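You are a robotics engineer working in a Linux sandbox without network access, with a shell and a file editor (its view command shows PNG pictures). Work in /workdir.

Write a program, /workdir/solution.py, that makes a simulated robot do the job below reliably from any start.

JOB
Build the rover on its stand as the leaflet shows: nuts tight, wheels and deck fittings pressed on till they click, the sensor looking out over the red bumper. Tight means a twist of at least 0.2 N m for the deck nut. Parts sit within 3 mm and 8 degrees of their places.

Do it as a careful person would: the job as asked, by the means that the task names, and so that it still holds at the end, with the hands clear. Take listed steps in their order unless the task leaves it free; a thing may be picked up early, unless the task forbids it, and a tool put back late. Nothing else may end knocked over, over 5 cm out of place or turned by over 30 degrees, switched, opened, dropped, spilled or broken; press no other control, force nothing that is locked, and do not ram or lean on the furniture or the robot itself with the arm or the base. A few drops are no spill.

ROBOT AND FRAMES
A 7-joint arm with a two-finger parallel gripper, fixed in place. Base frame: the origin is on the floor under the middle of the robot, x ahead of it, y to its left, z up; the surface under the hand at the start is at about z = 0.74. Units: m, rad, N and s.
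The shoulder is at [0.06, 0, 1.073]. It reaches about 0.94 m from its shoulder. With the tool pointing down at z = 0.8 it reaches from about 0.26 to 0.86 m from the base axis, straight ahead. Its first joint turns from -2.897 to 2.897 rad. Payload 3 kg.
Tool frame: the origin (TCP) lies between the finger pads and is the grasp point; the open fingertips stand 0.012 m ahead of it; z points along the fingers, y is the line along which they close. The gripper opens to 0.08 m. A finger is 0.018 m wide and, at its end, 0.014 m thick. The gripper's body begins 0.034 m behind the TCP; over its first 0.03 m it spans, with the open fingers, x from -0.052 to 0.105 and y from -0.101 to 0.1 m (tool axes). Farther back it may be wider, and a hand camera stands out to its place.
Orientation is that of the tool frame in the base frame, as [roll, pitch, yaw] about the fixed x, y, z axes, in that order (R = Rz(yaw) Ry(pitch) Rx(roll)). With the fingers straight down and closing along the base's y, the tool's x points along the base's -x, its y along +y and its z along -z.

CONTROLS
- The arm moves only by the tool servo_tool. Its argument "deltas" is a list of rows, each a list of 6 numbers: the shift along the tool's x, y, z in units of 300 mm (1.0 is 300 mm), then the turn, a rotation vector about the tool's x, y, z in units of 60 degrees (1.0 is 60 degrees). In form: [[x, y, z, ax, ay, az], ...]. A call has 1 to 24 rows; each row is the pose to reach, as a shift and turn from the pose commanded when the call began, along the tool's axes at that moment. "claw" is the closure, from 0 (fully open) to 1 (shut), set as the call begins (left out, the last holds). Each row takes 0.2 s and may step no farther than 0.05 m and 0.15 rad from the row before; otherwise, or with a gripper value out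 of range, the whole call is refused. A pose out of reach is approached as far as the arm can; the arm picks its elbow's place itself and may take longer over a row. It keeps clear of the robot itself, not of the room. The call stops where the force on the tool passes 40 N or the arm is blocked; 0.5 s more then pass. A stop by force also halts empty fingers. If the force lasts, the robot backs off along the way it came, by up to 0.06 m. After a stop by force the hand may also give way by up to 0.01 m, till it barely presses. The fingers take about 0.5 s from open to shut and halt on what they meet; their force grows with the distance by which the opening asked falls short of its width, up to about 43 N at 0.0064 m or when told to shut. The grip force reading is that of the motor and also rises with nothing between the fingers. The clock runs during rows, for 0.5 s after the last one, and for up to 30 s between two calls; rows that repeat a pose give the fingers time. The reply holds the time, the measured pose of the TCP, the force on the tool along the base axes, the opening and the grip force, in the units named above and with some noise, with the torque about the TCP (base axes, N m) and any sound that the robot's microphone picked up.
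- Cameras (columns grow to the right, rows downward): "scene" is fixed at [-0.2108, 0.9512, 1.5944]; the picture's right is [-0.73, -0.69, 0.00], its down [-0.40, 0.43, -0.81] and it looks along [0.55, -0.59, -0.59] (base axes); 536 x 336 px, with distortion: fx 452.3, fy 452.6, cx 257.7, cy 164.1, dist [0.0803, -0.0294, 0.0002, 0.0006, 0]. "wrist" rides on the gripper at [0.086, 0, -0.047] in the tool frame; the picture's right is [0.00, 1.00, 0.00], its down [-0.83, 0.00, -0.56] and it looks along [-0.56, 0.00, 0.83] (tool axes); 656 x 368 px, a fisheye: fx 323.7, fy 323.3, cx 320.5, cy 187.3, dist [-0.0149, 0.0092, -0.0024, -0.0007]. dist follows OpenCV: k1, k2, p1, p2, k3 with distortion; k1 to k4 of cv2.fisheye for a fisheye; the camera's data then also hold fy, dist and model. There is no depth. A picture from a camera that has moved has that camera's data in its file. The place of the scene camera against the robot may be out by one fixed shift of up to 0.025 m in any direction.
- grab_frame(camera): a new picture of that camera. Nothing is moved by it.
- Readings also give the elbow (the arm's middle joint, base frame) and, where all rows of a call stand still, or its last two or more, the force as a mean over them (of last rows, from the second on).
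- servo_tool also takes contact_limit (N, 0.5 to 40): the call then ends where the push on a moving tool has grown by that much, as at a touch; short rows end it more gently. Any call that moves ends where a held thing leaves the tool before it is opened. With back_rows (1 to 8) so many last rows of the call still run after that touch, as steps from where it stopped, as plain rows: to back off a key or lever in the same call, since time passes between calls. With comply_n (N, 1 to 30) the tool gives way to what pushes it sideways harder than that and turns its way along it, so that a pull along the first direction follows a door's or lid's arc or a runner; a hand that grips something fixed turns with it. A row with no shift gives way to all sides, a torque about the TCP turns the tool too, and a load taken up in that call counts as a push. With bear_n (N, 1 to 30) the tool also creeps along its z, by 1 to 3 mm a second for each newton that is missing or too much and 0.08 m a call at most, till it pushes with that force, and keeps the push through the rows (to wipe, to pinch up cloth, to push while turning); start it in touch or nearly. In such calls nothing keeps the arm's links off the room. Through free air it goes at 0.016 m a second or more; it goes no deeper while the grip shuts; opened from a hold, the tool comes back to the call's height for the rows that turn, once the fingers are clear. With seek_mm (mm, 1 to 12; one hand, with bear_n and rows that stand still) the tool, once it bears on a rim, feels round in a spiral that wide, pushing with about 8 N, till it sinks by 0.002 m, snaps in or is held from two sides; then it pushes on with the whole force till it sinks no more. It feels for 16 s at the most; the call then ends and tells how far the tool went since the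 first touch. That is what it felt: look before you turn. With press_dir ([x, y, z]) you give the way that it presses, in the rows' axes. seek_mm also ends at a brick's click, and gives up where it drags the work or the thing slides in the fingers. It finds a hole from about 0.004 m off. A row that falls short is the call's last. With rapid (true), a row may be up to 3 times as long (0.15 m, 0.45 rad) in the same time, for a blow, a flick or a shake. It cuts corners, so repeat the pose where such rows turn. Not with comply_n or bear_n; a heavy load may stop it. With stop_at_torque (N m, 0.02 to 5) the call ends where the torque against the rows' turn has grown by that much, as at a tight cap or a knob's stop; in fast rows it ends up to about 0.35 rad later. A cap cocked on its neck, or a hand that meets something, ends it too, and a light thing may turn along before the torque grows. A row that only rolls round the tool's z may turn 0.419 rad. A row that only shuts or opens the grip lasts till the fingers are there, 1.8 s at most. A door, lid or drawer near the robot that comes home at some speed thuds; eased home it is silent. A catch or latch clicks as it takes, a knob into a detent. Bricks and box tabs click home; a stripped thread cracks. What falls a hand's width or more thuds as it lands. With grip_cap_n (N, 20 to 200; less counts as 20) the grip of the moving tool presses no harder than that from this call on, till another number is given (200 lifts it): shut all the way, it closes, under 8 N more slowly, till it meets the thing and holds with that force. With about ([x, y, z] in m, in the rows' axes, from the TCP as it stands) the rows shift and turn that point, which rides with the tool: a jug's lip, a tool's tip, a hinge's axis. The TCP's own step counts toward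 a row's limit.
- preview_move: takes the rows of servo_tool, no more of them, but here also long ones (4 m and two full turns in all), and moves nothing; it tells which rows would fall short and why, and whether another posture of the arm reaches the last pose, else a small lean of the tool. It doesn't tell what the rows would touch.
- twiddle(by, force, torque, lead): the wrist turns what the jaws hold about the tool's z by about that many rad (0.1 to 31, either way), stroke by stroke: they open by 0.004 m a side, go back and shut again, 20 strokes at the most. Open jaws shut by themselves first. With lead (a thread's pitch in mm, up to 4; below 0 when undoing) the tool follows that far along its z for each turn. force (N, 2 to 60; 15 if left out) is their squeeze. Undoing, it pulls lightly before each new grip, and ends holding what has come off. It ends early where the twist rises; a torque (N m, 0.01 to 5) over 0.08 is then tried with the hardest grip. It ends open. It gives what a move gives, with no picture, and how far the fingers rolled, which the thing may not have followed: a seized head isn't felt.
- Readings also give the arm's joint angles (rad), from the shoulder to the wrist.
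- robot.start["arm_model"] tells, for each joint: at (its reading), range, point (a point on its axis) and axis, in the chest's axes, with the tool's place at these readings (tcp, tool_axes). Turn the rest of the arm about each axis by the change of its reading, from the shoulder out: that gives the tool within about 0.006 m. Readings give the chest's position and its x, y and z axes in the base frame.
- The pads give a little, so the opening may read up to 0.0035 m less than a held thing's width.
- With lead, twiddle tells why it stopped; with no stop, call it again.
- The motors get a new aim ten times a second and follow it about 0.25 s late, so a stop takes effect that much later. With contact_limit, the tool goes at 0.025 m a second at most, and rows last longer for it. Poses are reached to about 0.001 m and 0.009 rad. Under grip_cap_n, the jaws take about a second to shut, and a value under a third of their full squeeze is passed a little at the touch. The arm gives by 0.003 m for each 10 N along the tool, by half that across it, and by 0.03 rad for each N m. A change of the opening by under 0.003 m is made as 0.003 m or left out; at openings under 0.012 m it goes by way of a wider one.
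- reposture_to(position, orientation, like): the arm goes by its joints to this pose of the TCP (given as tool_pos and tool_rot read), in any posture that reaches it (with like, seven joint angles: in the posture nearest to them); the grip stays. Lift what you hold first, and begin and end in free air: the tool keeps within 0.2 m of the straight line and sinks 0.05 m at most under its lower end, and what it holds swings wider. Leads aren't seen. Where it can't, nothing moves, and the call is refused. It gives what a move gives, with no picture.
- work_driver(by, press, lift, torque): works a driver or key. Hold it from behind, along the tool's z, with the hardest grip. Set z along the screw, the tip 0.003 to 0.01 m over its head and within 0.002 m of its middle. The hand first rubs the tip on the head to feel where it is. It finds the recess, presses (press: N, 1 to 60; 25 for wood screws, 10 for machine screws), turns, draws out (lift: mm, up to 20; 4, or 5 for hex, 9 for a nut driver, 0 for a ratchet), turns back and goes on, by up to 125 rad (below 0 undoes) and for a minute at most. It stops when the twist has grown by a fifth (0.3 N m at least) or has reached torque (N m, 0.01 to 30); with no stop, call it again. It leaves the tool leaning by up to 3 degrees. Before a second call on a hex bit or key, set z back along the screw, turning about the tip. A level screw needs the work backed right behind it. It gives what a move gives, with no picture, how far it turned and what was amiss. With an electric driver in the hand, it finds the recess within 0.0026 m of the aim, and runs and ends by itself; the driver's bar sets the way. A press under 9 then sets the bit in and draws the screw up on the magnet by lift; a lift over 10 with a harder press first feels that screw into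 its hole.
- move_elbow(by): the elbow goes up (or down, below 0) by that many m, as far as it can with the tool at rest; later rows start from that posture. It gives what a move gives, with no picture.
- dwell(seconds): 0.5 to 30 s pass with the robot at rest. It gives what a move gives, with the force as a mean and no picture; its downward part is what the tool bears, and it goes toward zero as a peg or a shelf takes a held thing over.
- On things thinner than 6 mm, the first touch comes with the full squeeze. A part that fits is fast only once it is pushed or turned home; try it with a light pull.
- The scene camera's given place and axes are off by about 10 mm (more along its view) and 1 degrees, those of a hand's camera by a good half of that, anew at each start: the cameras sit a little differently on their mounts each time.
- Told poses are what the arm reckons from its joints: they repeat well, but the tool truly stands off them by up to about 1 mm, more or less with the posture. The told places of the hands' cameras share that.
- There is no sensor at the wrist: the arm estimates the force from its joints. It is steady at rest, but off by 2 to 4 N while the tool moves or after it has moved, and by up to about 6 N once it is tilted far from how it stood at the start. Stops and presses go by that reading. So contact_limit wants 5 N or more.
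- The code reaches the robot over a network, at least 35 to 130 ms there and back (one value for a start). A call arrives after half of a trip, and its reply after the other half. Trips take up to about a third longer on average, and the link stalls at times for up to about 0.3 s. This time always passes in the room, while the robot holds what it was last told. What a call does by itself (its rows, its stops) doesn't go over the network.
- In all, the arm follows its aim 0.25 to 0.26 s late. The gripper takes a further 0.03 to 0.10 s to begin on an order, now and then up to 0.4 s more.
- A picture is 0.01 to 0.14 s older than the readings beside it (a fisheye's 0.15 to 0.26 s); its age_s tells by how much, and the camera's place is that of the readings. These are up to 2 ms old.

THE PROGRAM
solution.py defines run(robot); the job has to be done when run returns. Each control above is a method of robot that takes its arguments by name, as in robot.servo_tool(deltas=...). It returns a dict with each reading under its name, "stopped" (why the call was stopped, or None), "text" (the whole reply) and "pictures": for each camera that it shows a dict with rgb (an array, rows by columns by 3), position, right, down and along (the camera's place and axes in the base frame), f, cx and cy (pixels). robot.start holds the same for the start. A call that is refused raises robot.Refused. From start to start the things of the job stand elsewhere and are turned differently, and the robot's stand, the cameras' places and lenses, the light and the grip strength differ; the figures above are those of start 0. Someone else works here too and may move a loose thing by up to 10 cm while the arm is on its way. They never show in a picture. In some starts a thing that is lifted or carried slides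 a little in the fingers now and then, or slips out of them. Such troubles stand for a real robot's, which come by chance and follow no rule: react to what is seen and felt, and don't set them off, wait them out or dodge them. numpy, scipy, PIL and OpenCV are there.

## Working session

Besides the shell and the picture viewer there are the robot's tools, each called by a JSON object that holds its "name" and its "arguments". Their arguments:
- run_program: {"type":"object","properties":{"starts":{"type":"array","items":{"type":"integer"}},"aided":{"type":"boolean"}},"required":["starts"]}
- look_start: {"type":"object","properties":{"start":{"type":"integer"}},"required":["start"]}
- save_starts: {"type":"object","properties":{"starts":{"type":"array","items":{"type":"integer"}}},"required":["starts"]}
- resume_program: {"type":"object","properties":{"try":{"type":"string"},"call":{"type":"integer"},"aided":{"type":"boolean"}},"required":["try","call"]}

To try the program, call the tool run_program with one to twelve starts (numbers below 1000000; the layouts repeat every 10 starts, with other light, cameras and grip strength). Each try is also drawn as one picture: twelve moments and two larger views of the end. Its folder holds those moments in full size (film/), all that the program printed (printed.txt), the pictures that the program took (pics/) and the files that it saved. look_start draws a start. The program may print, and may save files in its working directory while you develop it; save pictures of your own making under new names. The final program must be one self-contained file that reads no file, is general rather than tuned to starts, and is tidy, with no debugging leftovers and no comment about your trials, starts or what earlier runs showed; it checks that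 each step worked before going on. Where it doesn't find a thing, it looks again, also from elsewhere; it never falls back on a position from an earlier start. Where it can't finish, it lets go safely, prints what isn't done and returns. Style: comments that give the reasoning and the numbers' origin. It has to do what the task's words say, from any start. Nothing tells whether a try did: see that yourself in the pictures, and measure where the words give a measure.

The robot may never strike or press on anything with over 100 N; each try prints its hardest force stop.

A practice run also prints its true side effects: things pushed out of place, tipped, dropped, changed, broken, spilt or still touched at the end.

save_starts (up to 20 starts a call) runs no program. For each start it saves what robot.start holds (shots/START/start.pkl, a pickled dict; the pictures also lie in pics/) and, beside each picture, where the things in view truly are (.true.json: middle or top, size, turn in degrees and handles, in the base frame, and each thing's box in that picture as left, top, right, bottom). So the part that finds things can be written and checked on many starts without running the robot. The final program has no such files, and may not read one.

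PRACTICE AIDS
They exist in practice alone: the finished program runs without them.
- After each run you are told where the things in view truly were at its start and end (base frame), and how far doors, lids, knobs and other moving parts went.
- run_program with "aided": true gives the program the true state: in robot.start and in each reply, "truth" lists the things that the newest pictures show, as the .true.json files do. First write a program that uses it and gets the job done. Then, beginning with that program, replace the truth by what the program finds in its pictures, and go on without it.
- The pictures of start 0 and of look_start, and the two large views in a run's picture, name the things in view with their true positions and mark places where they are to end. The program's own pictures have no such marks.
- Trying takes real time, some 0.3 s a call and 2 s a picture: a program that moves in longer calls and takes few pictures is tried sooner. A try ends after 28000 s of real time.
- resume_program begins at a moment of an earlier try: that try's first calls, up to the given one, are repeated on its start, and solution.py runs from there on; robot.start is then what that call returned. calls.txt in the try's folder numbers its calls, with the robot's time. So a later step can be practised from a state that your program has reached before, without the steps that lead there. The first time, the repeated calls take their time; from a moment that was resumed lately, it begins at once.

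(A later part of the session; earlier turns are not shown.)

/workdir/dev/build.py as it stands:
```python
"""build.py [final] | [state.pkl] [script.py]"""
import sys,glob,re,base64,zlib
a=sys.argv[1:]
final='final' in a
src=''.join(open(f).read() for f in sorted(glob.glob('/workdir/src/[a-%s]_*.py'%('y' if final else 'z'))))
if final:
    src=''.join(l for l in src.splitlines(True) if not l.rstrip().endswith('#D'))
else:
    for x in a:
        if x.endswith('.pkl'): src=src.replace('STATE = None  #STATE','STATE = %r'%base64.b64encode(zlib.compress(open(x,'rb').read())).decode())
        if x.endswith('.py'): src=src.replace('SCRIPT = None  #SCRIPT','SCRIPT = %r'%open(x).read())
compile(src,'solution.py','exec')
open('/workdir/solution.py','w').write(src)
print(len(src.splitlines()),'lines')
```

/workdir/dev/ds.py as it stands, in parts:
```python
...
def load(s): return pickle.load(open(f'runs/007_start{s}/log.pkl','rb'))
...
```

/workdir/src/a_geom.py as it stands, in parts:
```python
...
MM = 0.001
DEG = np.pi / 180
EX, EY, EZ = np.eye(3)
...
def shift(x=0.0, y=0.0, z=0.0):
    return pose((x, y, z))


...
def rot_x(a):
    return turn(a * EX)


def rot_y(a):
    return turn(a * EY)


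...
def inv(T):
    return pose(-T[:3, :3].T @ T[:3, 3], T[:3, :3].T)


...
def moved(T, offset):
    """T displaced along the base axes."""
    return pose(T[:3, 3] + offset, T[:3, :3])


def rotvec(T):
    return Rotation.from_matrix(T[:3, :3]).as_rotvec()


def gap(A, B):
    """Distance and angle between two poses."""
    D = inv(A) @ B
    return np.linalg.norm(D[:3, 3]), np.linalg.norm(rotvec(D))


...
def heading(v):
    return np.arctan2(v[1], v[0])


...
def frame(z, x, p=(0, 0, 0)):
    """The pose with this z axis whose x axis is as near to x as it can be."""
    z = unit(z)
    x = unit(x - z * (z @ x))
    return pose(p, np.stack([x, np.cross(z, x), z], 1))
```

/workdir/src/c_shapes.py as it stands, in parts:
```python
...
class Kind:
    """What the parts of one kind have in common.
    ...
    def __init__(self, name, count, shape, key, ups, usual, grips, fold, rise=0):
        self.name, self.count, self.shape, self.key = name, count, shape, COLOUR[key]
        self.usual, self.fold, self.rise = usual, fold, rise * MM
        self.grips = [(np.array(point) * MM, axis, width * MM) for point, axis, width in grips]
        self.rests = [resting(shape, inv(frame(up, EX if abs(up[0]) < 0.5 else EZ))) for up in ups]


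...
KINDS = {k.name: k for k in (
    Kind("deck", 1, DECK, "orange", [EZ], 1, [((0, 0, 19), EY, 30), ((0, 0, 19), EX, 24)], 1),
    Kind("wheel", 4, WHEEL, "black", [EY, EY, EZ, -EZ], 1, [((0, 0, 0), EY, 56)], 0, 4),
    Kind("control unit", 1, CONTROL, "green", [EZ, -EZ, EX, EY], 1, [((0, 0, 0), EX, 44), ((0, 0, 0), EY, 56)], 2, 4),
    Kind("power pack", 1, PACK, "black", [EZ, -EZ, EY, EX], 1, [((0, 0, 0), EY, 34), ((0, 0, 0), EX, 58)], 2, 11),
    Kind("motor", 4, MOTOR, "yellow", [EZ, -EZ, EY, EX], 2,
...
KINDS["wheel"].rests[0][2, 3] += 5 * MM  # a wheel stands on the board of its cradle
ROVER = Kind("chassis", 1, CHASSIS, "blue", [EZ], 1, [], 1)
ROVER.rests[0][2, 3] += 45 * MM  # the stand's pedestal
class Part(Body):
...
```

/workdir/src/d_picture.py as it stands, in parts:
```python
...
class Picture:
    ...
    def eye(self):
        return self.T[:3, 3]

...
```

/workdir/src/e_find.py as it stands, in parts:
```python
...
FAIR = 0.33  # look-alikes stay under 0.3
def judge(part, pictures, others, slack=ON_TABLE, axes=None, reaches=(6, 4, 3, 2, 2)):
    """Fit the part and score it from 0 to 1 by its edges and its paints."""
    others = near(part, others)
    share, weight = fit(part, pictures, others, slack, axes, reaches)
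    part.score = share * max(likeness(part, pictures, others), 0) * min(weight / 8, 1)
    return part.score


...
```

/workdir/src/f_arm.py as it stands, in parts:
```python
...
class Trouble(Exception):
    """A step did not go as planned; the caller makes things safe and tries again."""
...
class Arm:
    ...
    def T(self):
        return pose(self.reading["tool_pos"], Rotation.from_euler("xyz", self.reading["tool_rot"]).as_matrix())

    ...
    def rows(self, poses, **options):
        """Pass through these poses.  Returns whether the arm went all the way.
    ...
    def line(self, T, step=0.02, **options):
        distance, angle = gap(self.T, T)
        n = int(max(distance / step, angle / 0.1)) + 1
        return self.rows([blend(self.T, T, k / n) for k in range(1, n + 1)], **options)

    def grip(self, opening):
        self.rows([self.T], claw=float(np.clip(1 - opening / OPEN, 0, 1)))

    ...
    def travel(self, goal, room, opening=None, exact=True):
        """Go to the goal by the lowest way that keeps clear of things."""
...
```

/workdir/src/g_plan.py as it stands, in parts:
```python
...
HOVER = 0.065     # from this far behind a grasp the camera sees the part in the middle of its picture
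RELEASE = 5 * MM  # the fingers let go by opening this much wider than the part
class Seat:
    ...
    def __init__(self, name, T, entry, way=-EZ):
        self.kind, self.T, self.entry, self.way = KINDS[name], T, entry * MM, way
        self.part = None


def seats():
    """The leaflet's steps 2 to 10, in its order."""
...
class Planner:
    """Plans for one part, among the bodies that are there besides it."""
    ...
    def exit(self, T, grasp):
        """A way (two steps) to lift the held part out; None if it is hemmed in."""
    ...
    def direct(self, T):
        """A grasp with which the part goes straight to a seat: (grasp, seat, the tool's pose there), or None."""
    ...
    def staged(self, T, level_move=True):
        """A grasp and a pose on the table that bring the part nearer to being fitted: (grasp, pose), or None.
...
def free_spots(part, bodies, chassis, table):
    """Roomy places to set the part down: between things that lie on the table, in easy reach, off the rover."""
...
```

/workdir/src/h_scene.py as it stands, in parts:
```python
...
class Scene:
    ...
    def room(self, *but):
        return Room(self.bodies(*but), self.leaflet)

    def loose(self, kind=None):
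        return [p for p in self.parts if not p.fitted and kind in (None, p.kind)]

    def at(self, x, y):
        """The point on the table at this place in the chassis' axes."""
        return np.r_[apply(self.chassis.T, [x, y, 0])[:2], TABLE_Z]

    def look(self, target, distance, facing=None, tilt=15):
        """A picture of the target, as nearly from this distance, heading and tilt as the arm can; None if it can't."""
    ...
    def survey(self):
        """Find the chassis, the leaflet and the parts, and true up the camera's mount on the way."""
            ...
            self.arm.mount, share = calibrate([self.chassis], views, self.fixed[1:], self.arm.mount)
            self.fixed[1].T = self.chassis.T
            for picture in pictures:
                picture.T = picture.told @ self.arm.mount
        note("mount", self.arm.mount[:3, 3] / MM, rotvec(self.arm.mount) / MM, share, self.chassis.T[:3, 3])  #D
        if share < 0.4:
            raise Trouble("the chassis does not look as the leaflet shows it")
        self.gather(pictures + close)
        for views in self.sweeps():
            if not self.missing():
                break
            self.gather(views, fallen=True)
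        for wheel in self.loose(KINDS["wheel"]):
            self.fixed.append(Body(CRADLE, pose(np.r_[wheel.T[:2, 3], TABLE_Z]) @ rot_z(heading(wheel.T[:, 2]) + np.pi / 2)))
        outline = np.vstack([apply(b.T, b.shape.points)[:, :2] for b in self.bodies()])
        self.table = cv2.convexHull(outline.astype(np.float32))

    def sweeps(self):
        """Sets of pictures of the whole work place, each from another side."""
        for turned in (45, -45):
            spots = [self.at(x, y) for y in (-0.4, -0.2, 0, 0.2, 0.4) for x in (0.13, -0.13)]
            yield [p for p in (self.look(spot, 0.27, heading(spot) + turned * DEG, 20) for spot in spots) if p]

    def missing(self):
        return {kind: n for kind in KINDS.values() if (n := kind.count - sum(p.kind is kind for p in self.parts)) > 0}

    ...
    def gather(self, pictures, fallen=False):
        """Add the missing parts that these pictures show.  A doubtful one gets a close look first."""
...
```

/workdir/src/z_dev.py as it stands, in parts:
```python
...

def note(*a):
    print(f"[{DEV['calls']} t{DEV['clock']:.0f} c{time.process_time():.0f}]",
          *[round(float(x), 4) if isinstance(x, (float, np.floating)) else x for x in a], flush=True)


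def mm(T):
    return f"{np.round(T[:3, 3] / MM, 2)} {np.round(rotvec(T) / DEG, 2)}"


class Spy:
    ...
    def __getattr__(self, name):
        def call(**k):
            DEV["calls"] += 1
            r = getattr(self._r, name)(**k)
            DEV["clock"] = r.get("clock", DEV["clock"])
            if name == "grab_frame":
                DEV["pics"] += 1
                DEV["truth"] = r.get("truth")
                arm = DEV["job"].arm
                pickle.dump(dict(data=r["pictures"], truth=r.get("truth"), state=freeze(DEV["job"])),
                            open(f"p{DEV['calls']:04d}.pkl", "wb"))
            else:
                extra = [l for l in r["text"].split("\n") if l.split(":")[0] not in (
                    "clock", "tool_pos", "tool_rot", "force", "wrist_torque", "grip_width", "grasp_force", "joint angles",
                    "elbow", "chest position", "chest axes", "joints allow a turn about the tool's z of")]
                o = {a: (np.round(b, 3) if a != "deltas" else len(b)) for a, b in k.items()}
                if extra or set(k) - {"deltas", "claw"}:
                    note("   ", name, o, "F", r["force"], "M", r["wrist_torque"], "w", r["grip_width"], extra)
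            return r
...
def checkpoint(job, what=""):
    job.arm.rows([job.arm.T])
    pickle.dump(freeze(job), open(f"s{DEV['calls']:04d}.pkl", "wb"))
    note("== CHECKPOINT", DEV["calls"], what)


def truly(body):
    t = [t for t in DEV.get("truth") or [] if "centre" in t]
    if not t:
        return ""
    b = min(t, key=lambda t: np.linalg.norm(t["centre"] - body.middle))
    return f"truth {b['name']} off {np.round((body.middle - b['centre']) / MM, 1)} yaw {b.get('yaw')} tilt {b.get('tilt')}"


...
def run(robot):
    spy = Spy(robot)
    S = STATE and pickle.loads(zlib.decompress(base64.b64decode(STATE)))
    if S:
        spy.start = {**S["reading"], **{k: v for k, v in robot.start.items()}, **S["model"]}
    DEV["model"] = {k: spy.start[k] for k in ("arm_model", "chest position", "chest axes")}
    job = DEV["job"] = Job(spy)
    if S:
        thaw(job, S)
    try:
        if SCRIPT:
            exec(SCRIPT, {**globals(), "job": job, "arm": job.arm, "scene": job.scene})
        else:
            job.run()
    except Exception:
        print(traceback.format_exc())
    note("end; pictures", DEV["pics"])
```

{"name": "run_program", "arguments": {"starts": [0,1,2,3,4], "aided": true}}

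```text
start 0: the program ran to its end; ended at 142 s after 60 calls; force stops 0; side effects: none; picture: runs/009_start0/film.png
truly, at the start (base frame, m): power pack middle [0.572, 0.292, 0.749], turned -106.0 degrees; drive motor middle [0.453, 0.334, 0.751], turned 4.0 degrees; drive motor middle [0.331, 0.385, 0.751], turned 172.0 degrees; drive motor middle [0.312, 0.313, 0.751], turned 19.0 degrees; drive motor middle [0.537, 0.397, 0.751], turned 173.0 degrees; rover deck middle [0.481, -0.001, 0.75], turned -89.0 degrees; spacer middle [0.448, 0.245, 0.751], turned -12.0 degrees; spacer middle [0.448, 0.537, 0.751], turned -49.0 degrees; rover wheel middle [0.524, 0.487, 0.773], turned 30.0 degrees; rover wheel middle [0.434, -0.176, 0.773], turned 8.0 degrees; rover wheel middle [0.61, 0.537, 0.773], turned 30.0 degrees; rover wheel middle [0.533, -0.163, 0.773], turned 8.0 degrees; deck nut middle [0.549, -0.097, 0.747], turned -8.0 degrees; beacon light middle [0.29, 0.238, 0.748], turned 14.0 degrees; deck nut middle [0.451, -0.256, 0.747], turned -37.0 degrees; beacon light middle [0.456, -0.106, 0.748], turned -161.0 degrees
truly, at the end (base frame, m): power pack middle [0.572, 0.292, 0.749], turned -106.0 degrees; drive motor middle [0.453, 0.334, 0.751], turned 4.0 degrees; drive motor middle [0.331, 0.385, 0.751], turned 172.0 degrees; drive motor middle [0.312, 0.313, 0.751], turned 19.0 degrees; drive motor middle [0.537, 0.397, 0.751], turned 173.0 degrees; rover deck middle [0.481, -0.001, 0.75], turned -89.0 degrees; spacer middle [0.448, 0.245, 0.751], turned -12.0 degrees; spacer middle [0.448, 0.537, 0.751], turned -49.0 degrees; rover wheel middle [0.524, 0.487, 0.773], turned 30.0 degrees; rover wheel middle [0.434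, -0.176, 0.773], turned 8.0 degrees; rover wheel middle [0.61, 0.537, 0.773], turned 30.0 degrees; rover wheel middle [0.533, -0.163, 0.773], turned 8.0 degrees; deck nut middle [0.549, -0.097, 0.747], turned -8.0 degrees; beacon light middle [0.29, 0.238, 0.748], turned 14.0 degrees; deck nut middle [0.451, -0.256, 0.747], turned -37.0 degrees; beacon light middle [0.456, -0.106, 0.748], turned -161.0 degrees
[2 t2 c2] chassis [0.4561 0.1785 0.7945] [np.float64(0.5818030073490092)]
[20 t34 c12] mount [1.1352 0.3276 4.8736] [-1.2538  0.8453  7.1212] 0.8515 [0.4549 0.1809 0.7941]
[20 t34 c13] gather deck [np.float64(0.76)]
[20 t34 c16] gather wheel [np.float64(0.53), np.float64(0.51), np.float64(0.51), np.float64(0.46)]
[20 t34 c17] gather control unit [np.float64(0.31)]
[20 t34 c17] gather power pack [np.float64(0.56)]
[20 t34 c31] gather motor [np.float64(0.49), np.float64(0.48), np.float64(0.46), np.float64(0.44), np.float64(0.2), np.float64(0.2), np.float64(0.13)]
[20 t34 c34] gather nut [np.float64(0.36), np.float64(0.36), np.float64(0.33), np.float64(0.32), np.float64(0.29)]
[20 t34 c35] gather beacon [np.float64(0.62), np.float64(0.53)]
[20 t34 c36] gather sensor [np.float64(0.45)]
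[20 t34 c45] gather spacer [np.float64(0.6), np.float64(0.42), np.float64(0.38), np.float64(0.33), np.float64(0.12)]
[23 t70 c46] close motor [0.33   0.3855 0.7514] 0.4365 [np.float64(0.58)]
[25 t75 c46] close spacer [0.5617 0.1045 0.7515] 0.4194 []
[27 t77 c47] close spacer [0.5651 0.1236 0.7515] 0.3842 []
[30 t84 c47] close nut [0.4658 0.8388 0.7475] 0.364 []
[33 t92 c47] close nut [ 0.5495 -0.0956  0.7475] 0.3617 [np.float64(0.55)]
[35 t94 c48] close nut [ 0.4511 -0.2553  0.7475] 0.333 [np.float64(0.55)]
[37 t100 c48] close spacer [0.4481 0.2461 0.7515] 0.3259 [np.float64(0.5)]
[39 t102 c48] close control unit [0.5515 0.1115 0.7517] 0.3145 [np.float64(0.51)]
[60 t142 c49]     servo_tool {'deltas': 1} F [-1.5, -3.6, 1.1] M [0.27, -0.26, 0.1] w 0.08 ['mean force: [-1.48, -3.53, 1.04]']
[60 t142 c49] == CHECKPOINT 60 survey
[60 t142 c49] {}
[60 t142 c49] end; pictures 28

start 1: the program ran to its end; ended at 132 s after 56 calls; force stops 0; side effects: none; picture: runs/009_start1/film.png
truly, at the start (base frame, m): power pack middle [0.582, 0.344, 0.749], turned -161.0 degrees; drive motor middle [0.557, 0.225, 0.751], turned 40.0 degrees; drive motor middle [0.314, 0.163, 0.751], turned -130.0 degrees; drive motor middle [0.439, 0.157, 0.751], turned 31.0 degrees; drive motor middle [0.473, 0.314, 0.751], turned -135.0 degrees; rover deck middle [0.795, -0.036, 0.75], turned -49.0 degrees; spacer middle [0.625, 0.254, 0.751], turned -176.0 degrees; spacer middle [0.497, 0.44, 0.751], turned 172.0 degrees; rover wheel middle [0.317, 0.282, 0.773], turned 60.0 degrees; rover wheel middle [0.834, -0.151, 0.773], turned 50.0 degrees; rover wheel middle [0.366, 0.368, 0.773], turned 60.0 degrees; rover wheel middle [0.898, -0.075, 0.773], turned 50.0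 degrees; deck nut middle [0.723, 0.088, 0.747], turned -68.0 degrees; beacon light middle [0.575, -0.076, 0.748], turned 98.0 degrees; deck nut middle [0.647, 0.014, 0.747], turned 143.0 degrees; beacon light middle [0.556, -0.023, 0.748], turned -130.0 degrees
truly, at the end (base frame, m): power pack middle [0.582, 0.344, 0.749], turned -161.0 degrees; drive motor middle [0.557, 0.225, 0.751], turned 40.0 degrees; drive motor middle [0.473, 0.314, 0.751], turned -135.0 degrees; rover deck middle [0.795, -0.036, 0.75], turned -49.0 degrees; spacer middle [0.625, 0.254, 0.751], turned -176.0 degrees; spacer middle [0.497, 0.44, 0.751], turned 172.0 degrees; rover wheel middle [0.317, 0.282, 0.773], turned 60.0 degrees; rover wheel middle [0.834, -0.151, 0.773], turned 50.0 degrees; rover wheel middle [0.366, 0.368, 0.773], turned 60.0 degrees; rover wheel middle [0.898, -0.075, 0.773], turned 50.0 degrees; beacon light middle [0.575, -0.076, 0.748], turned 98.0 degrees; deck nut middle [0.647, 0.014, 0.747], turned 143.0 degrees; beacon light middle [0.556, -0.023, 0.748], turned -130.0 degrees; distance sensor middle [0.767, -0.23, 0.751], turned 6.0 degrees; wheel cradle middle [0.866, -0.113, 0.745], turned -40.0 degrees; rover chassis middle [0.619, 0.095, 0.812], turned -45.0 degrees
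[2 t3 c3] chassis [0.6054 0.0957 0.7945] [np.float64(0.5827897727116212)]
[21 t37 c13] mount [-3.4782 -0.7345 -0.2709] [-0.3806 -4.4113  4.1512] 0.841 [0.6186 0.0964 0.794 ]
[21 t37 c15] gather deck [np.float64(0.76)]
[21 t37 c27] gather wheel [np.float64(0.53), np.float64(0.5), np.float64(0.43), np.float64(0.4)]
[21 t37 c28] gather control unit [np.float64(0.24)]
[21 t37 c34] gather power pack [np.float64(0.43)]
[21 t37 c49] gather motor [np.float64(0.54), np.float64(0.48), np.float64(0.44), np.float64(0.41), np.float64(0.2)]
[21 t37 c49] gather nut [np.float64(0.66), np.float64(0.48)]
[21 t37 c51] gather beacon [np.float64(0.5), np.float64(0.36)]
[21 t37 c57] gather sensor [np.float64(0.74), np.float64(0.13)]
[21 t37 c59] gather spacer [np.float64(0.63), np.float64(0.59), np.float64(0.25), np.float64(0.15), np.float64(0.11)]
[23 t70 c60] close motor [0.439  0.1574 0.7514] 0.4387 [np.float64(0.62)]
[25 t75 c60] close wheel [ 0.8332 -0.1501  0.7733] 0.4308 [np.float64(0.56)]
[27 t81 c61] close power pack [0.5821 0.345  0.75  ] 0.4281 [np.float64(0.64)]
[29 t83 c61] close motor [0.4729 0.3143 0.7515] 0.4069 [np.float64(0.54)]
[31 t89 c62] close wheel [ 0.8973 -0.0737  0.7733] 0.3985 [np.float64(0.54)]
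[33 t92 c62] close beacon [ 0.5746 -0.0759  0.7483] 0.3554 [np.float64(0.55)]
[35 t96 c63] close control unit [0.5274 0.1104 0.7516] 0.2364 [np.float64(0.39)]
[56 t132 c64]     servo_tool {'deltas': 1} F [-1.2, -0.2, -0.3] M [-0.03, -0.2, -0.04] w 0.0801 ['mean force: [-1.32, -0.22, -0.29]']
[56 t132 c64] == CHECKPOINT 56 survey
[56 t132 c64] {}
[56 t132 c64] end; pictures 27

start 2: the program ran to its end; ended at 105 s after 45 calls; force stops 0; side effects: none; picture: runs/009_start2/film.png
truly, at the start (base frame, m): power pack middle [0.13, 0.767, 0.749], turned -38.0 degrees; drive motor middle [0.263, 0.573, 0.751], turned 67.0 degrees; drive motor middle [0.142, 0.53, 0.751], turned -139.0 degrees; drive motor middle [0.231, 0.338, 0.751], turned 8.0 degrees; drive motor middle [0.191, 0.452, 0.751], turned -120.0 degrees; rover deck middle [0.455, 0.351, 0.75], turned -51.0 degrees; spacer middle [0.352, 0.61, 0.751], turned 51.0 degrees; spacer middle [0.058, 0.515, 0.751], turned 60.0 degrees; rover wheel middle [-0.009, 0.636, 0.773], turned 32.0 degrees; rover wheel middle [0.501, 0.211, 0.773], turned 19.0 degrees; rover wheel middle [0.076, 0.688, 0.773], turned 32.0 degrees; rover wheel middle [0.596, 0.244, 0.773], turned 19.0 degrees; deck nut middle [0.743, 0.354, 0.747], turned -77.0 degrees; beacon light middle [0.447, 0.49, 0.748], turned 56.0 degrees; deck nut middle [0.322, 0.169, 0.747], turned -85.0 degrees; beacon light middle [0.477, 0.115, 0.748], turned -139.0 degrees
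truly, at the end (base frame, m): power pack middle [0.13, 0.767, 0.749], turned -38.0 degrees; drive motor middle [0.263, 0.573, 0.751], turned 67.0 degrees; drive motor middle [0.142, 0.53, 0.751], turned -139.0 degrees; drive motor middle [0.231, 0.338, 0.751], turned 8.0 degrees; drive motor middle [0.191, 0.452, 0.751], turned -120.0 degrees; rover deck middle [0.455, 0.351, 0.75], turned -51.0 degrees; spacer middle [0.352, 0.61, 0.751], turned 51.0 degrees; spacer middle [0.058, 0.515, 0.751], turned 60.0 degrees; rover wheel middle [-0.009, 0.636, 0.773], turned 32.0 degrees; rover wheel middle [0.501, 0.211, 0.773], turned 19.0 degrees; rover wheel middle [0.076, 0.688, 0.773], turned 32.0 degrees; rover wheel middle [0.596, 0.244, 0.773], turned 19.0 degrees; deck nut middle [0.743, 0.354, 0.747], turned -77.0 degrees; beacon light middle [0.447, 0.49, 0.748], turned 56.0 degrees; deck nut middle [0.322, 0.169, 0.747], turned -85.0 degrees; beacon light middle [0.477, 0.115, 0.748], turned -139.0 degrees
[2 t3 c2] chassis [0.3208 0.4414 0.7945] [np.float64(0.34306398610782796)]
[20 t37 c12] mount [ 1.3681 -1.8129 -9.9896] [0.0791 5.6218 1.253 ] 0.876 [0.3352 0.4496 0.7944]
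[20 t37 c13] gather deck [np.float64(0.82)]
[20 t37 c15] gather wheel [np.float64(0.56), np.float64(0.54), np.float64(0.49), np.float64(0.45)]
[20 t37 c16] gather control unit [np.float64(0.46)]
[20 t37 c17] gather power pack [np.float64(0.47)]
[20 t37 c19] gather motor [np.float64(0.57), np.float64(0.56), np.float64(0.48), np.float64(0.45)]
[20 t37 c21] gather nut [np.float64(0.33), np.float64(0.31)]
[20 t37 c22] gather beacon [np.float64(0.65), np.float64(0.59)]
[20 t37 c23] gather sensor [np.float64(0.73)]
[20 t37 c25] gather spacer [np.float64(0.67), np.float64(0.63)]
[22 t62 c25] close nut [0.7431 0.3553 0.7475] 0.3253 [np.float64(0.45)]
[24 t67 c26] close nut [0.3219 0.1693 0.7475] 0.3119 [np.float64(0.52)]
[45 t105 c27]     servo_tool {'deltas': 1} F [-0.3, 0.6, 1.0] M [-0.1, -0.33, 0.15] w 0.08 ['mean force: [-0.27, 0.65, 1.09]']
[45 t105 c27] == CHECKPOINT 45 survey
[45 t105 c27] {}
[45 t105 c27] end; pictures 22

start 3: the program ran to its end; ended at 104 s after 46 calls; force stops 0; side effects: none; picture: runs/009_start3/film.png
truly, at the start (base frame, m): power pack middle [0.401, 0.656, 0.749], turned 73.0 degrees; drive motor middle [0.305, 0.609, 0.751], turned 45.0 degrees; drive motor middle [0.218, 0.603, 0.751], turned -149.0 degrees; drive motor middle [0.33, 0.545, 0.751], turned 42.0 degrees; drive motor middle [0.276, 0.699, 0.751], turned -154.0 degrees; rover deck middle [0.473, 0.332, 0.75], turned -139.0 degrees; spacer middle [0.467, 0.744, 0.751], turned 75.0 degrees; spacer middle [0.488, 0.608, 0.751], turned 13.0 degrees; rover wheel middle [0.119, 0.714, 0.773], turned 69.0 degrees; rover wheel middle [0.657, 0.264, 0.773], turned 52.0 degrees; rover wheel middle [0.154, 0.808, 0.773], turned 69.0 degrees; rover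 wheel middle [0.718, 0.343, 0.773], turned 52.0 degrees; deck nut middle [0.67, 0.476, 0.747], turned -112.0 degrees; beacon light middle [0.214, 0.529, 0.748], turned -124.0 degrees; deck nut middle [0.261, 0.482, 0.747], turned -157.0 degrees; beacon light middle [0.55, 0.219, 0.748], turned 172.0 degrees
truly, at the end (base frame, m): power pack middle [0.401, 0.656, 0.749], turned 73.0 degrees; drive motor middle [0.305, 0.609, 0.751], turned 45.0 degrees; drive motor middle [0.218, 0.603, 0.751], turned -149.0 degrees; drive motor middle [0.33, 0.545, 0.751], turned 42.0 degrees; drive motor middle [0.276, 0.699, 0.751], turned -154.0 degrees; rover deck middle [0.473, 0.332, 0.75], turned -139.0 degrees; spacer middle [0.467, 0.744, 0.751], turned 75.0 degrees; spacer middle [0.488, 0.608, 0.751], turned 13.0 degrees; rover wheel middle [0.119, 0.714, 0.773], turned 69.0 degrees; rover wheel middle [0.657, 0.264, 0.773], turned 52.0 degrees; rover wheel middle [0.154, 0.808, 0.773], turned 69.0 degrees; rover wheel middle [0.718, 0.343, 0.773], turned 52.0 degrees; deck nut middle [0.67, 0.476, 0.747], turned -112.0 degrees; beacon light middle [0.214, 0.529, 0.748], turned -124.0 degrees; deck nut middle [0.261, 0.482, 0.747], turned -157.0 degrees; beacon light middle [0.55, 0.219, 0.748], turned 172.0 degrees
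[2 t3 c2] chassis [0.407  0.5382 0.7945] [np.float64(0.4329210766208173)]
[20 t35 c12] mount [1.2498 3.3358 9.4614] [ 0.3062 -0.2437 -0.9395] 0.8862 [0.4066 0.5197 0.794 ]
[20 t35 c13] gather deck [np.float64(0.7)]
[20 t35 c15] gather wheel [np.float64(0.6), np.float64(0.57), np.float64(0.56), np.float64(0.55)]
[20 t35 c15] gather control unit [np.float64(0.47)]
[20 t35 c16] gather power pack [np.float64(0.64)]
[20 t35 c18] gather motor [np.float64(0.59), np.float64(0.55), np.float64(0.5), np.float64(0.47)]
[20 t35 c20] gather nut [np.float64(0.42), np.float64(0.4), np.float64(0.39)]
[20 t35 c21] gather beacon [np.float64(0.77), np.float64(0.6)]
[20 t35 c22] gather sensor [np.float64(0.75)]
[20 t35 c24] gather spacer [np.float64(0.65), np.float64(0.56)]
[22 t60 c25] close nut [0.2609 0.4818 0.7474] 0.4172 [np.float64(0.58)]
[24 t65 c26] close nut [0.6695 0.4762 0.7475] 0.3962 [np.float64(0.48)]
[46 t104 c27]     servo_tool {'deltas': 1} F [-0.7, -1.5, 1.1] M [0.11, 0.06, 0.12] w 0.08 ['mean force: [-0.7, -1.5, 1.12]']
[46 t104 c27] == CHECKPOINT 46 survey
[46 t104 c27] {}
[46 t104 c27] end; pictures 22

start 4: the program ran to its end; ended at 139 s after 57 calls; force stops 0; side effects: none; picture: runs/009_start4/film.png
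truly, at the start (base frame, m): power pack middle [0.277, 0.768, 0.749], turned -45.0 degrees; drive motor middle [0.365, 0.562, 0.751], turned 66.0 degrees; drive motor middle [0.172, 0.579, 0.751], turned -160.0 degrees; drive motor middle [0.283, 0.382, 0.751], turned 20.0 degrees; drive motor middle [0.257, 0.525, 0.751], turned -110.0 degrees; rover deck middle [0.546, 0.367, 0.75], turned -44.0 degrees; spacer middle [0.307, 0.457, 0.751], turned -35.0 degrees; spacer middle [0.244, 0.628, 0.751], turned -83.0 degrees; rover wheel middle [0.036, 0.666, 0.773], turned 18.0 degrees; rover wheel middle [0.649, 0.274, 0.773], turned 40.0 degrees; rover wheel middle [0.131, 0.697, 0.773], turned 18.0 degrees; rover wheel middle [0.726, 0.338, 0.773], turned 40.0 degrees; deck nut middle [0.216, 0.417, 0.747], turned -79.0 degrees; beacon light middle [0.525, 0.11, 0.748], turned -18.0 degrees; deck nut middle [0.483, 0.169, 0.747], turned -129.0 degrees; beacon light middle [0.581, 0.105, 0.748], turned -115.0 degrees
truly, at the end (base frame, m): power pack middle [0.277, 0.768, 0.749], turned -45.0 degrees; drive motor middle [0.365, 0.562, 0.751], turned 66.0 degrees; drive motor middle [0.172, 0.579, 0.751], turned -160.0 degrees; drive motor middle [0.283, 0.382, 0.751], turned 20.0 degrees; drive motor middle [0.257, 0.525, 0.751], turned -110.0 degrees; rover deck middle [0.546, 0.367, 0.75], turned -44.0 degrees; spacer middle [0.307, 0.457, 0.751], turned -35.0 degrees; spacer middle [0.244, 0.628, 0.751], turned -83.0 degrees; rover wheel middle [0.036, 0.666, 0.773], turned 18.0 degrees; rover wheel middle [0.649, 0.274, 0.773], turned 40.0 degrees; rover wheel middle [0.131, 0.697, 0.773], turned 18.0 degrees; rover wheel middle [0.726, 0.338, 0.773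], turned 40.0 degrees; deck nut middle [0.216, 0.417, 0.747], turned -79.0 degrees; beacon light middle [0.525, 0.11, 0.748], turned -18.0 degrees; deck nut middle [0.483, 0.169, 0.747], turned -129.0 degrees; beacon light middle [0.581, 0.105, 0.748], turned -115.0 degrees
[2 t2 c2] chassis [0.4025 0.4428 0.7945] [np.float64(0.5721292127438955)]
[20 t34 c12] mount [ 0.0216  4.8544 -0.1841] [-1.8073  2.5849 -2.3413] 0.8435 [0.4059 0.4488 0.7947]
[20 t34 c13] gather deck [np.float64(0.81)]
[20 t34 c27] gather wheel [np.float64(0.55), np.float64(0.47), np.float64(0.47), np.float64(0.43)]
[20 t34 c28] gather control unit [np.float64(0.35)]
[20 t34 c32] gather power pack [np.float64(0.45)]
[20 t34 c49] gather motor [np.float64(0.59), np.float64(0.52), np.float64(0.45), np.float64(0.44), np.float64(0.25), np.float64(0.11)]
[20 t34 c52] gather nut [np.float64(0.31), np.float64(0.3), np.float64(0.25), np.float64(0.21)]
[20 t34 c53] gather beacon [np.float64(0.58), np.float64(0.54)]
[20 t34 c63] gather sensor [np.float64(0.55), np.float64(0.11)]
[20 t34 c65] gather spacer [np.float64(0.69), np.float64(0.56), np.float64(0.2)]
[22 t69 c66] close power pack [0.2763 0.7673 0.7501] 0.4456 [np.float64(0.66)]
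[24 t73 c67] close motor [0.2561 0.5242 0.7514] 0.4387 [np.float64(0.53)]
[26 t79 c67] close wheel [0.6493 0.2732 0.7732] 0.4324 [np.float64(0.58)]
[28 t82 c68] close control unit [0.5747 0.0234 0.7516] 0.3504 [np.float64(0.65)]
[31 t92 c68] close nut [-0.0493  0.9206  0.7475] 0.3102 []
[34 t101 c68] close nut [0.4826 0.1688 0.7474] 0.2986 [np.float64(0.5)]
[36 t105 c68] close nut [0.216  0.4165 0.7475] 0.2477 [np.float64(0.57)]
[57 t139 c70]     servo_tool {'deltas': 1} F [-1.1, -0.5, -0.2] M [-0.01, -0.18, 0.07] w 0.08 ['mean force: [-1.15, -0.52, -0.17]']
[57 t139 c70] == CHECKPOINT 57 survey
[57 t139 c70] {}
[57 t139 c70] end; pictures 27
```

```bash
cd /workdir && python3 - <<'E'
s=open('src/h_scene.py').read()
s=s.replace('''        for views in self.sweeps():
            if not self.missing():
                break
            self.gather(views, fallen=True)
''','''        self.sweep()
''')
s=s.replace('''    def sweeps(self):
        """Sets of pictures of the whole work place, each from another side."""
        for turned in (45, -45):
            spots = [self.at(x, y) for y in (-0.4, -0.2, 0, 0.2, 0.4) for x in (0.13, -0.13)]
            yield [p for p in (self.look(spot, 0.27, heading(spot) + turned * DEG, 20) for spot in spots) if p]
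''','''    def sweep(self):
        """While parts are missing, look the whole work place over from one side and then from the other."""
        for turned in (45, -45):
            if self.missing():
                spots = [self.at(x, y) for y in (-0.4, -0.2, 0, 0.2, 0.4) for x in (0.13, -0.13)]
                views = [self.look(spot, 0.27, heading(spot) + turned * DEG, 20) for spot in spots]
                self.gather([p for p in views if p], fallen=True)
''')
s+='''
    def confirm(self, part, picture):
        """Fit a loose part anew to a close picture.  Returns whether it is still there."""
        others = self.bodies(part)
        rivals = [Part(part.kind, part.T @ flip) for flip in part.kind.flips]
        best = max(rivals, key=lambda p: judge(p, [picture], others, reaches=(9, 6, 4, 3, 2, 2)))
        note("confirm", part.kind.name, [round(float(p.score), 2) for p in rivals], mm(inv(part.T) @ best.T), truly(best))  #D
        if best.score > FAIR:
            part.T = best.T
        return best.score > FAIR
'''
open('src/h_scene.py','w').write(s)
s=open('src/c_shapes.py').read()
s=s.replace('''        self.usual, self.fold, self.rise = usual, fold, rise * MM
''','''        self.usual, self.fold, self.rise = usual, fold, rise * MM
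        self.flips = [np.eye(4)]  # the turns after which it looks much the same from afar
''')
s=s.replace('''ROVER = Kind(''','''KINDS["wheel"].flips.append(rot_x(np.pi))
KINDS["motor"].flips.append(rot_x(np.pi))
ROVER = Kind(''')
open('src/c_shapes.py','w').write(s)
s=open('src/z_dev.py').read()
s=s.replace('''for x in a], flush=True)''','''for x in a], file=LOG, flush=True)''')
s=s.replace('''def note(*a):''','''LOG = open("log.txt", "a")


def note(*a):''')
s=s.replace("print(traceback.format_exc())","print(traceback.format_exc()[-600:])\n        note(traceback.format_exc())")
s=s.replace('''"joints allow a turn about the tool's z of")]''','''"joints allow a turn about the tool's z of", "mean force")]''')
open('src/z_dev.py','w').write(s)
E
cat > src/i_job.py <<'E'


# ---------------------------------------------------------------------------
# The job
# ---------------------------------------------------------------------------
# Between the pads a part can only slide across them and swing about the closing axis.
IN_HAND = np.array([3 * MM, 0.3 * MM, 3 * MM, 0.3 * DEG, 6 * DEG, 0.3 * DEG])
TOUCH = 7  # N: just above the noise of the force reading


class Job:
    def __init__(self, robot):
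        self.arm = Arm(robot)
        self.scene = Scene(self.arm)
        self.steps = seats()

    def planner(self, part, targets):
        scene = self.scene
        bodies = scene.bodies(part)
        spots = free_spots(part, bodies + [scene.leaflet], scene.chassis.T, scene.table)
        return Planner(self.arm, part.kind, bodies, scene.leaflet, scene.chassis.T, targets, spots)

    def settle(self, T):
        """Go to a pose nearby, and once more if the joints' friction left the tool off it."""
        for _ in range(3):
            self.arm.line(T)
            distance, angle = gap(self.arm.T, T)
            if distance < 0.35 * MM and angle < 0.006:
                break
        note("settle", mm(inv(T) @ self.arm.T))  #D

    def take(self, part, grasp):
        arm, scene = self.arm, self.scene
        arm.travel(part.T @ grasp.hold @ shift(z=-HOVER), scene.room(), grasp.opening, exact=False)
        before = part.T
        if not scene.confirm(part, arm.picture()):
            raise Trouble(f"the {part.kind.name} is not where it was")
        distance, angle = gap(before, part.T)
        if distance > 4 * MM or angle > 8 * DEG:
            raise Trouble(f"the {part.kind.name} lies otherwise than it seemed")
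        tool = part.T @ grasp.hold
        self.settle(tool @ shift(z=-0.03))
        if not arm.line(tool, 0.005, contact_limit=TOUCH):
            raise Trouble(f"the fingers met something on their way round the {part.kind.name}")
        scene.confirm(Part(part.kind, part.T), arm.picture())  #D
        error = inv(tool) @ arm.T
        arm.grip(0)
        note("gripped", part.kind.name, arm.opening, grasp.width, mm(error), arm.force)  #D
        if not -4 * MM < arm.opening - grasp.width < 2 * MM:
            raise Trouble(f"the {part.kind.name} is not squarely in the fingers")
        arm.load, arm.hold = part, grasp.hold @ shift(error[0, 3], 0, error[2, 3]) @ rot_y(rotvec(error)[1])
        self.in_hand(arm.picture())  #D
        start = arm.T
        arm.rows([moved(start, grasp.exit[0])] + [moved(start, grasp.exit[0] + (grasp.exit[1] - grasp.exit[0]) * k / 4)
                                                   for k in range(1, 5)])

    def in_hand(self, picture):
        arm = self.arm
        part = Part(arm.load.kind, arm.T @ inv(arm.hold))
        score = judge(part, [picture], self.scene.bodies(), IN_HAND, arm.T, (14, 9, 6, 4, 3, 3))
        note("in hand", score, mm(inv(arm.T) @ part.T @ arm.hold), truly(part), arm.opening)  #D
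        return part

    def install(self, seat, goal):
        """Bring the part in the hand to its seat; goal is its pose there in the chassis' frame."""
        arm, scene = self.arm, self.scene
        part, chassis = arm.load, scene.chassis
        way = chassis.T[:3, :3] @ seat.way

        def tool(short):
            return moved(chassis.T @ goal @ arm.hold, -way * short)

        def short():
            return (tool(0)[:3, 3] - arm.T[:3, 3]) @ way

        arm.travel(tool(seat.entry + 0.025), scene.room())
        checkpoint(self, f"hover {part.kind.name}")  #D
        picture = arm.picture()
        self.in_hand(picture)
        seen = Part(ROVER, chassis.T)
        note("chassis", judge(seen, [picture], scene.bodies(chassis) + [part]), mm(inv(chassis.T) @ seen.T))  #D
        self.settle(tool(seat.entry + 0.004))
        self.in_hand(arm.picture())  #D
        arm.line(tool(-0.004), 0.003, contact_limit=TOUCH)
        note("touch", short() / MM, mm(inv(tool(short())) @ arm.T))  #D
        direction = [float(v) for v in way @ arm.T[:3, :3]]
        if short() > 2 * MM:
            arm.rows([arm.T] * 2, bear_n=12, seek_mm=3, press_dir=direction)
            note("seek", short() / MM, mm(inv(tool(short())) @ arm.T))  #D
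        if seat.clicks:
            arm.rows([arm.T] * 8, bear_n=28, press_dir=direction)
            note("press", short() / MM, mm(inv(tool(short())) @ arm.T))  #D
        if part.kind.name == "nut":
            for _ in range(4):
                reply = arm.call("twiddle", by=31, force=15, torque=0.3, lead=1)
                note("twiddle", short() / MM)  #D
        arm.line(tool(max(short(), 0) + 0.0005))
        note("unloaded", short() / MM, arm.force)  #D
        arm.load = None
        arm.grip(arm.opening + RELEASE + 2 * MM)
        part.T, part.fitted, seat.part = chassis.T @ goal, True, part
        arm.line(arm.T @ shift(z=-HOVER))
        seen = Part(part.kind, part.T)
        score = judge(seen, [arm.picture()], scene.bodies(part), np.r_[[3 * MM] * 3, [4 * DEG] * 3])
        note("seated", score, mm(inv(part.T) @ seen.T), truly(part))  #D

    def put(self, T):
        arm, scene = self.arm, self.scene
        part = arm.load
        arm.travel(moved(T @ arm.hold, 0.03 * EZ), scene.room())
        self.in_hand(arm.picture())
        arm.line(moved(T @ arm.hold, 0.008 * EZ))
        arm.line(moved(T @ arm.hold, -0.003 * EZ), 0.003, contact_limit=TOUCH)
        note("put", mm(inv(T) @ part.T))  #D
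        arm.line(moved(arm.T, 0.001 * EZ))
        arm.load, part.T = None, T
        arm.grip(arm.opening + 2 * RELEASE + 2 * MM)
        arm.line(arm.T @ shift(z=-HOVER))

    def advance(self, step):
        """Fit one part of this step, or bring one nearer to being fitted."""
        targets = [seat for seat in step if not seat.part]
        planners = [(part, self.planner(part, targets)) for part in self.scene.loose(step[0].kind)]
        for part, planner in planners:
            if plan := planner.direct(part.T):
                grasp, seat, tool = plan
                goal = inv(self.scene.chassis.T) @ tool @ inv(grasp.hold)
                self.take(part, grasp)
                return self.install(seat, goal)
        for part, planner in planners:
            if plan := planner.staged(part.T):
                self.take(part, plan[0])
                return self.put(plan[1])
        raise Trouble(f"there is no way to take a {step[0].kind.name}")

    def run(self, upto=9):
        if not self.scene.chassis:  #D
            self.scene.survey()
            checkpoint(self, "survey")  #D
        for step in self.steps[:upto]:
            while not all(seat.part for seat in step):
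                self.advance(step)
                checkpoint(self, step[0].kind.name)  #D
E
python3 - <<'E'
s=open('/workdir/src/g_plan.py').read()
s=s.replace('''        self.part = None
''','''        self.clicks = name in ("wheel", "control unit", "beacon", "sensor")
        self.part = None
''')
open('/workdir/src/g_plan.py','w').write(s)
E
echo 'job.run(4)' > dev/s.py; ls runs/009_start0/s*.pkl; python3 dev/build.py runs/009_start0/s0060.pkl dev/s.py
```

```text
runs/009_start0/s0060.pkl
1717 lines
```

{"name": "resume_program", "arguments": {"try": "009_start0", "call": 60, "aided": true}}

```text
start 0: the program ran to its end; ended at 491 s after 244 calls; force stops 0; side effects: none; picture: runs/010_start0/film.png
truly, at the start (base frame, m): power pack middle [0.572, 0.292, 0.749], turned -106.0 degrees; drive motor middle [0.453, 0.334, 0.751], turned 4.0 degrees; drive motor middle [0.331, 0.385, 0.751], turned 172.0 degrees; drive motor middle [0.312, 0.313, 0.751], turned 19.0 degrees; drive motor middle [0.537, 0.397, 0.751], turned 173.0 degrees; rover deck middle [0.481, -0.001, 0.75], turned -89.0 degrees; spacer middle [0.448, 0.245, 0.751], turned -12.0 degrees; spacer middle [0.448, 0.537, 0.751], turned -49.0 degrees; rover wheel middle [0.524, 0.487, 0.773], turned 30.0 degrees; rover wheel middle [0.434, -0.176, 0.773], turned 8.0 degrees; rover wheel middle [0.61, 0.537, 0.773], turned 30.0 degrees; rover wheel middle [0.533, -0.163, 0.773], turned 8.0 degrees; deck nut middle [0.549, -0.097, 0.747], turned -8.0 degrees; beacon light middle [0.29, 0.238, 0.748], turned 14.0 degrees; deck nut middle [0.451, -0.256, 0.747], turned -37.0 degrees; beacon light middle [0.456, -0.106, 0.748], turned -161.0 degrees
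truly, at the end (base frame, m): drive motor middle [0.494, 0.133, 0.805], turned -180.0 degrees; drive motor middle [0.493, 0.229, 0.805], turned -180.0 degrees; drive motor middle [0.416, 0.132, 0.805], turned 0.0 degrees; drive motor middle [0.416, 0.228, 0.805], turned 1.0 degrees; rover deck middle [0.442, 0.18, 0.826], turned -90.0 degrees; rover wheel middle [0.524, 0.487, 0.773], turned 30.0 degrees; rover wheel middle [0.434, -0.176, 0.773], turned 8.0 degrees; rover wheel middle [0.61, 0.537, 0.773], turned 30.0 degrees; rover wheel middle [0.533, -0.163, 0.773], turned 8.0 degrees; deck nut middle [0.549, -0.097, 0.747], turned -8.0 degrees; beacon light middle [0.29, 0.238, 0.748], turned 14.0 degrees; deck nut middle [0.451, -0.256, 0.747], turned -37.0 degrees; beacon light middle [0.456, -0.106, 0.748], turned -161.0 degrees; control unit middle [0.552, 0.111, 0.751], turned 80.0 degrees; distance sensor middle [0.397, 0.11, 0.751], turned 174.0 degrees; rover chassis middle [0.455, 0.18, 0.812], turned -90.0 degrees
```

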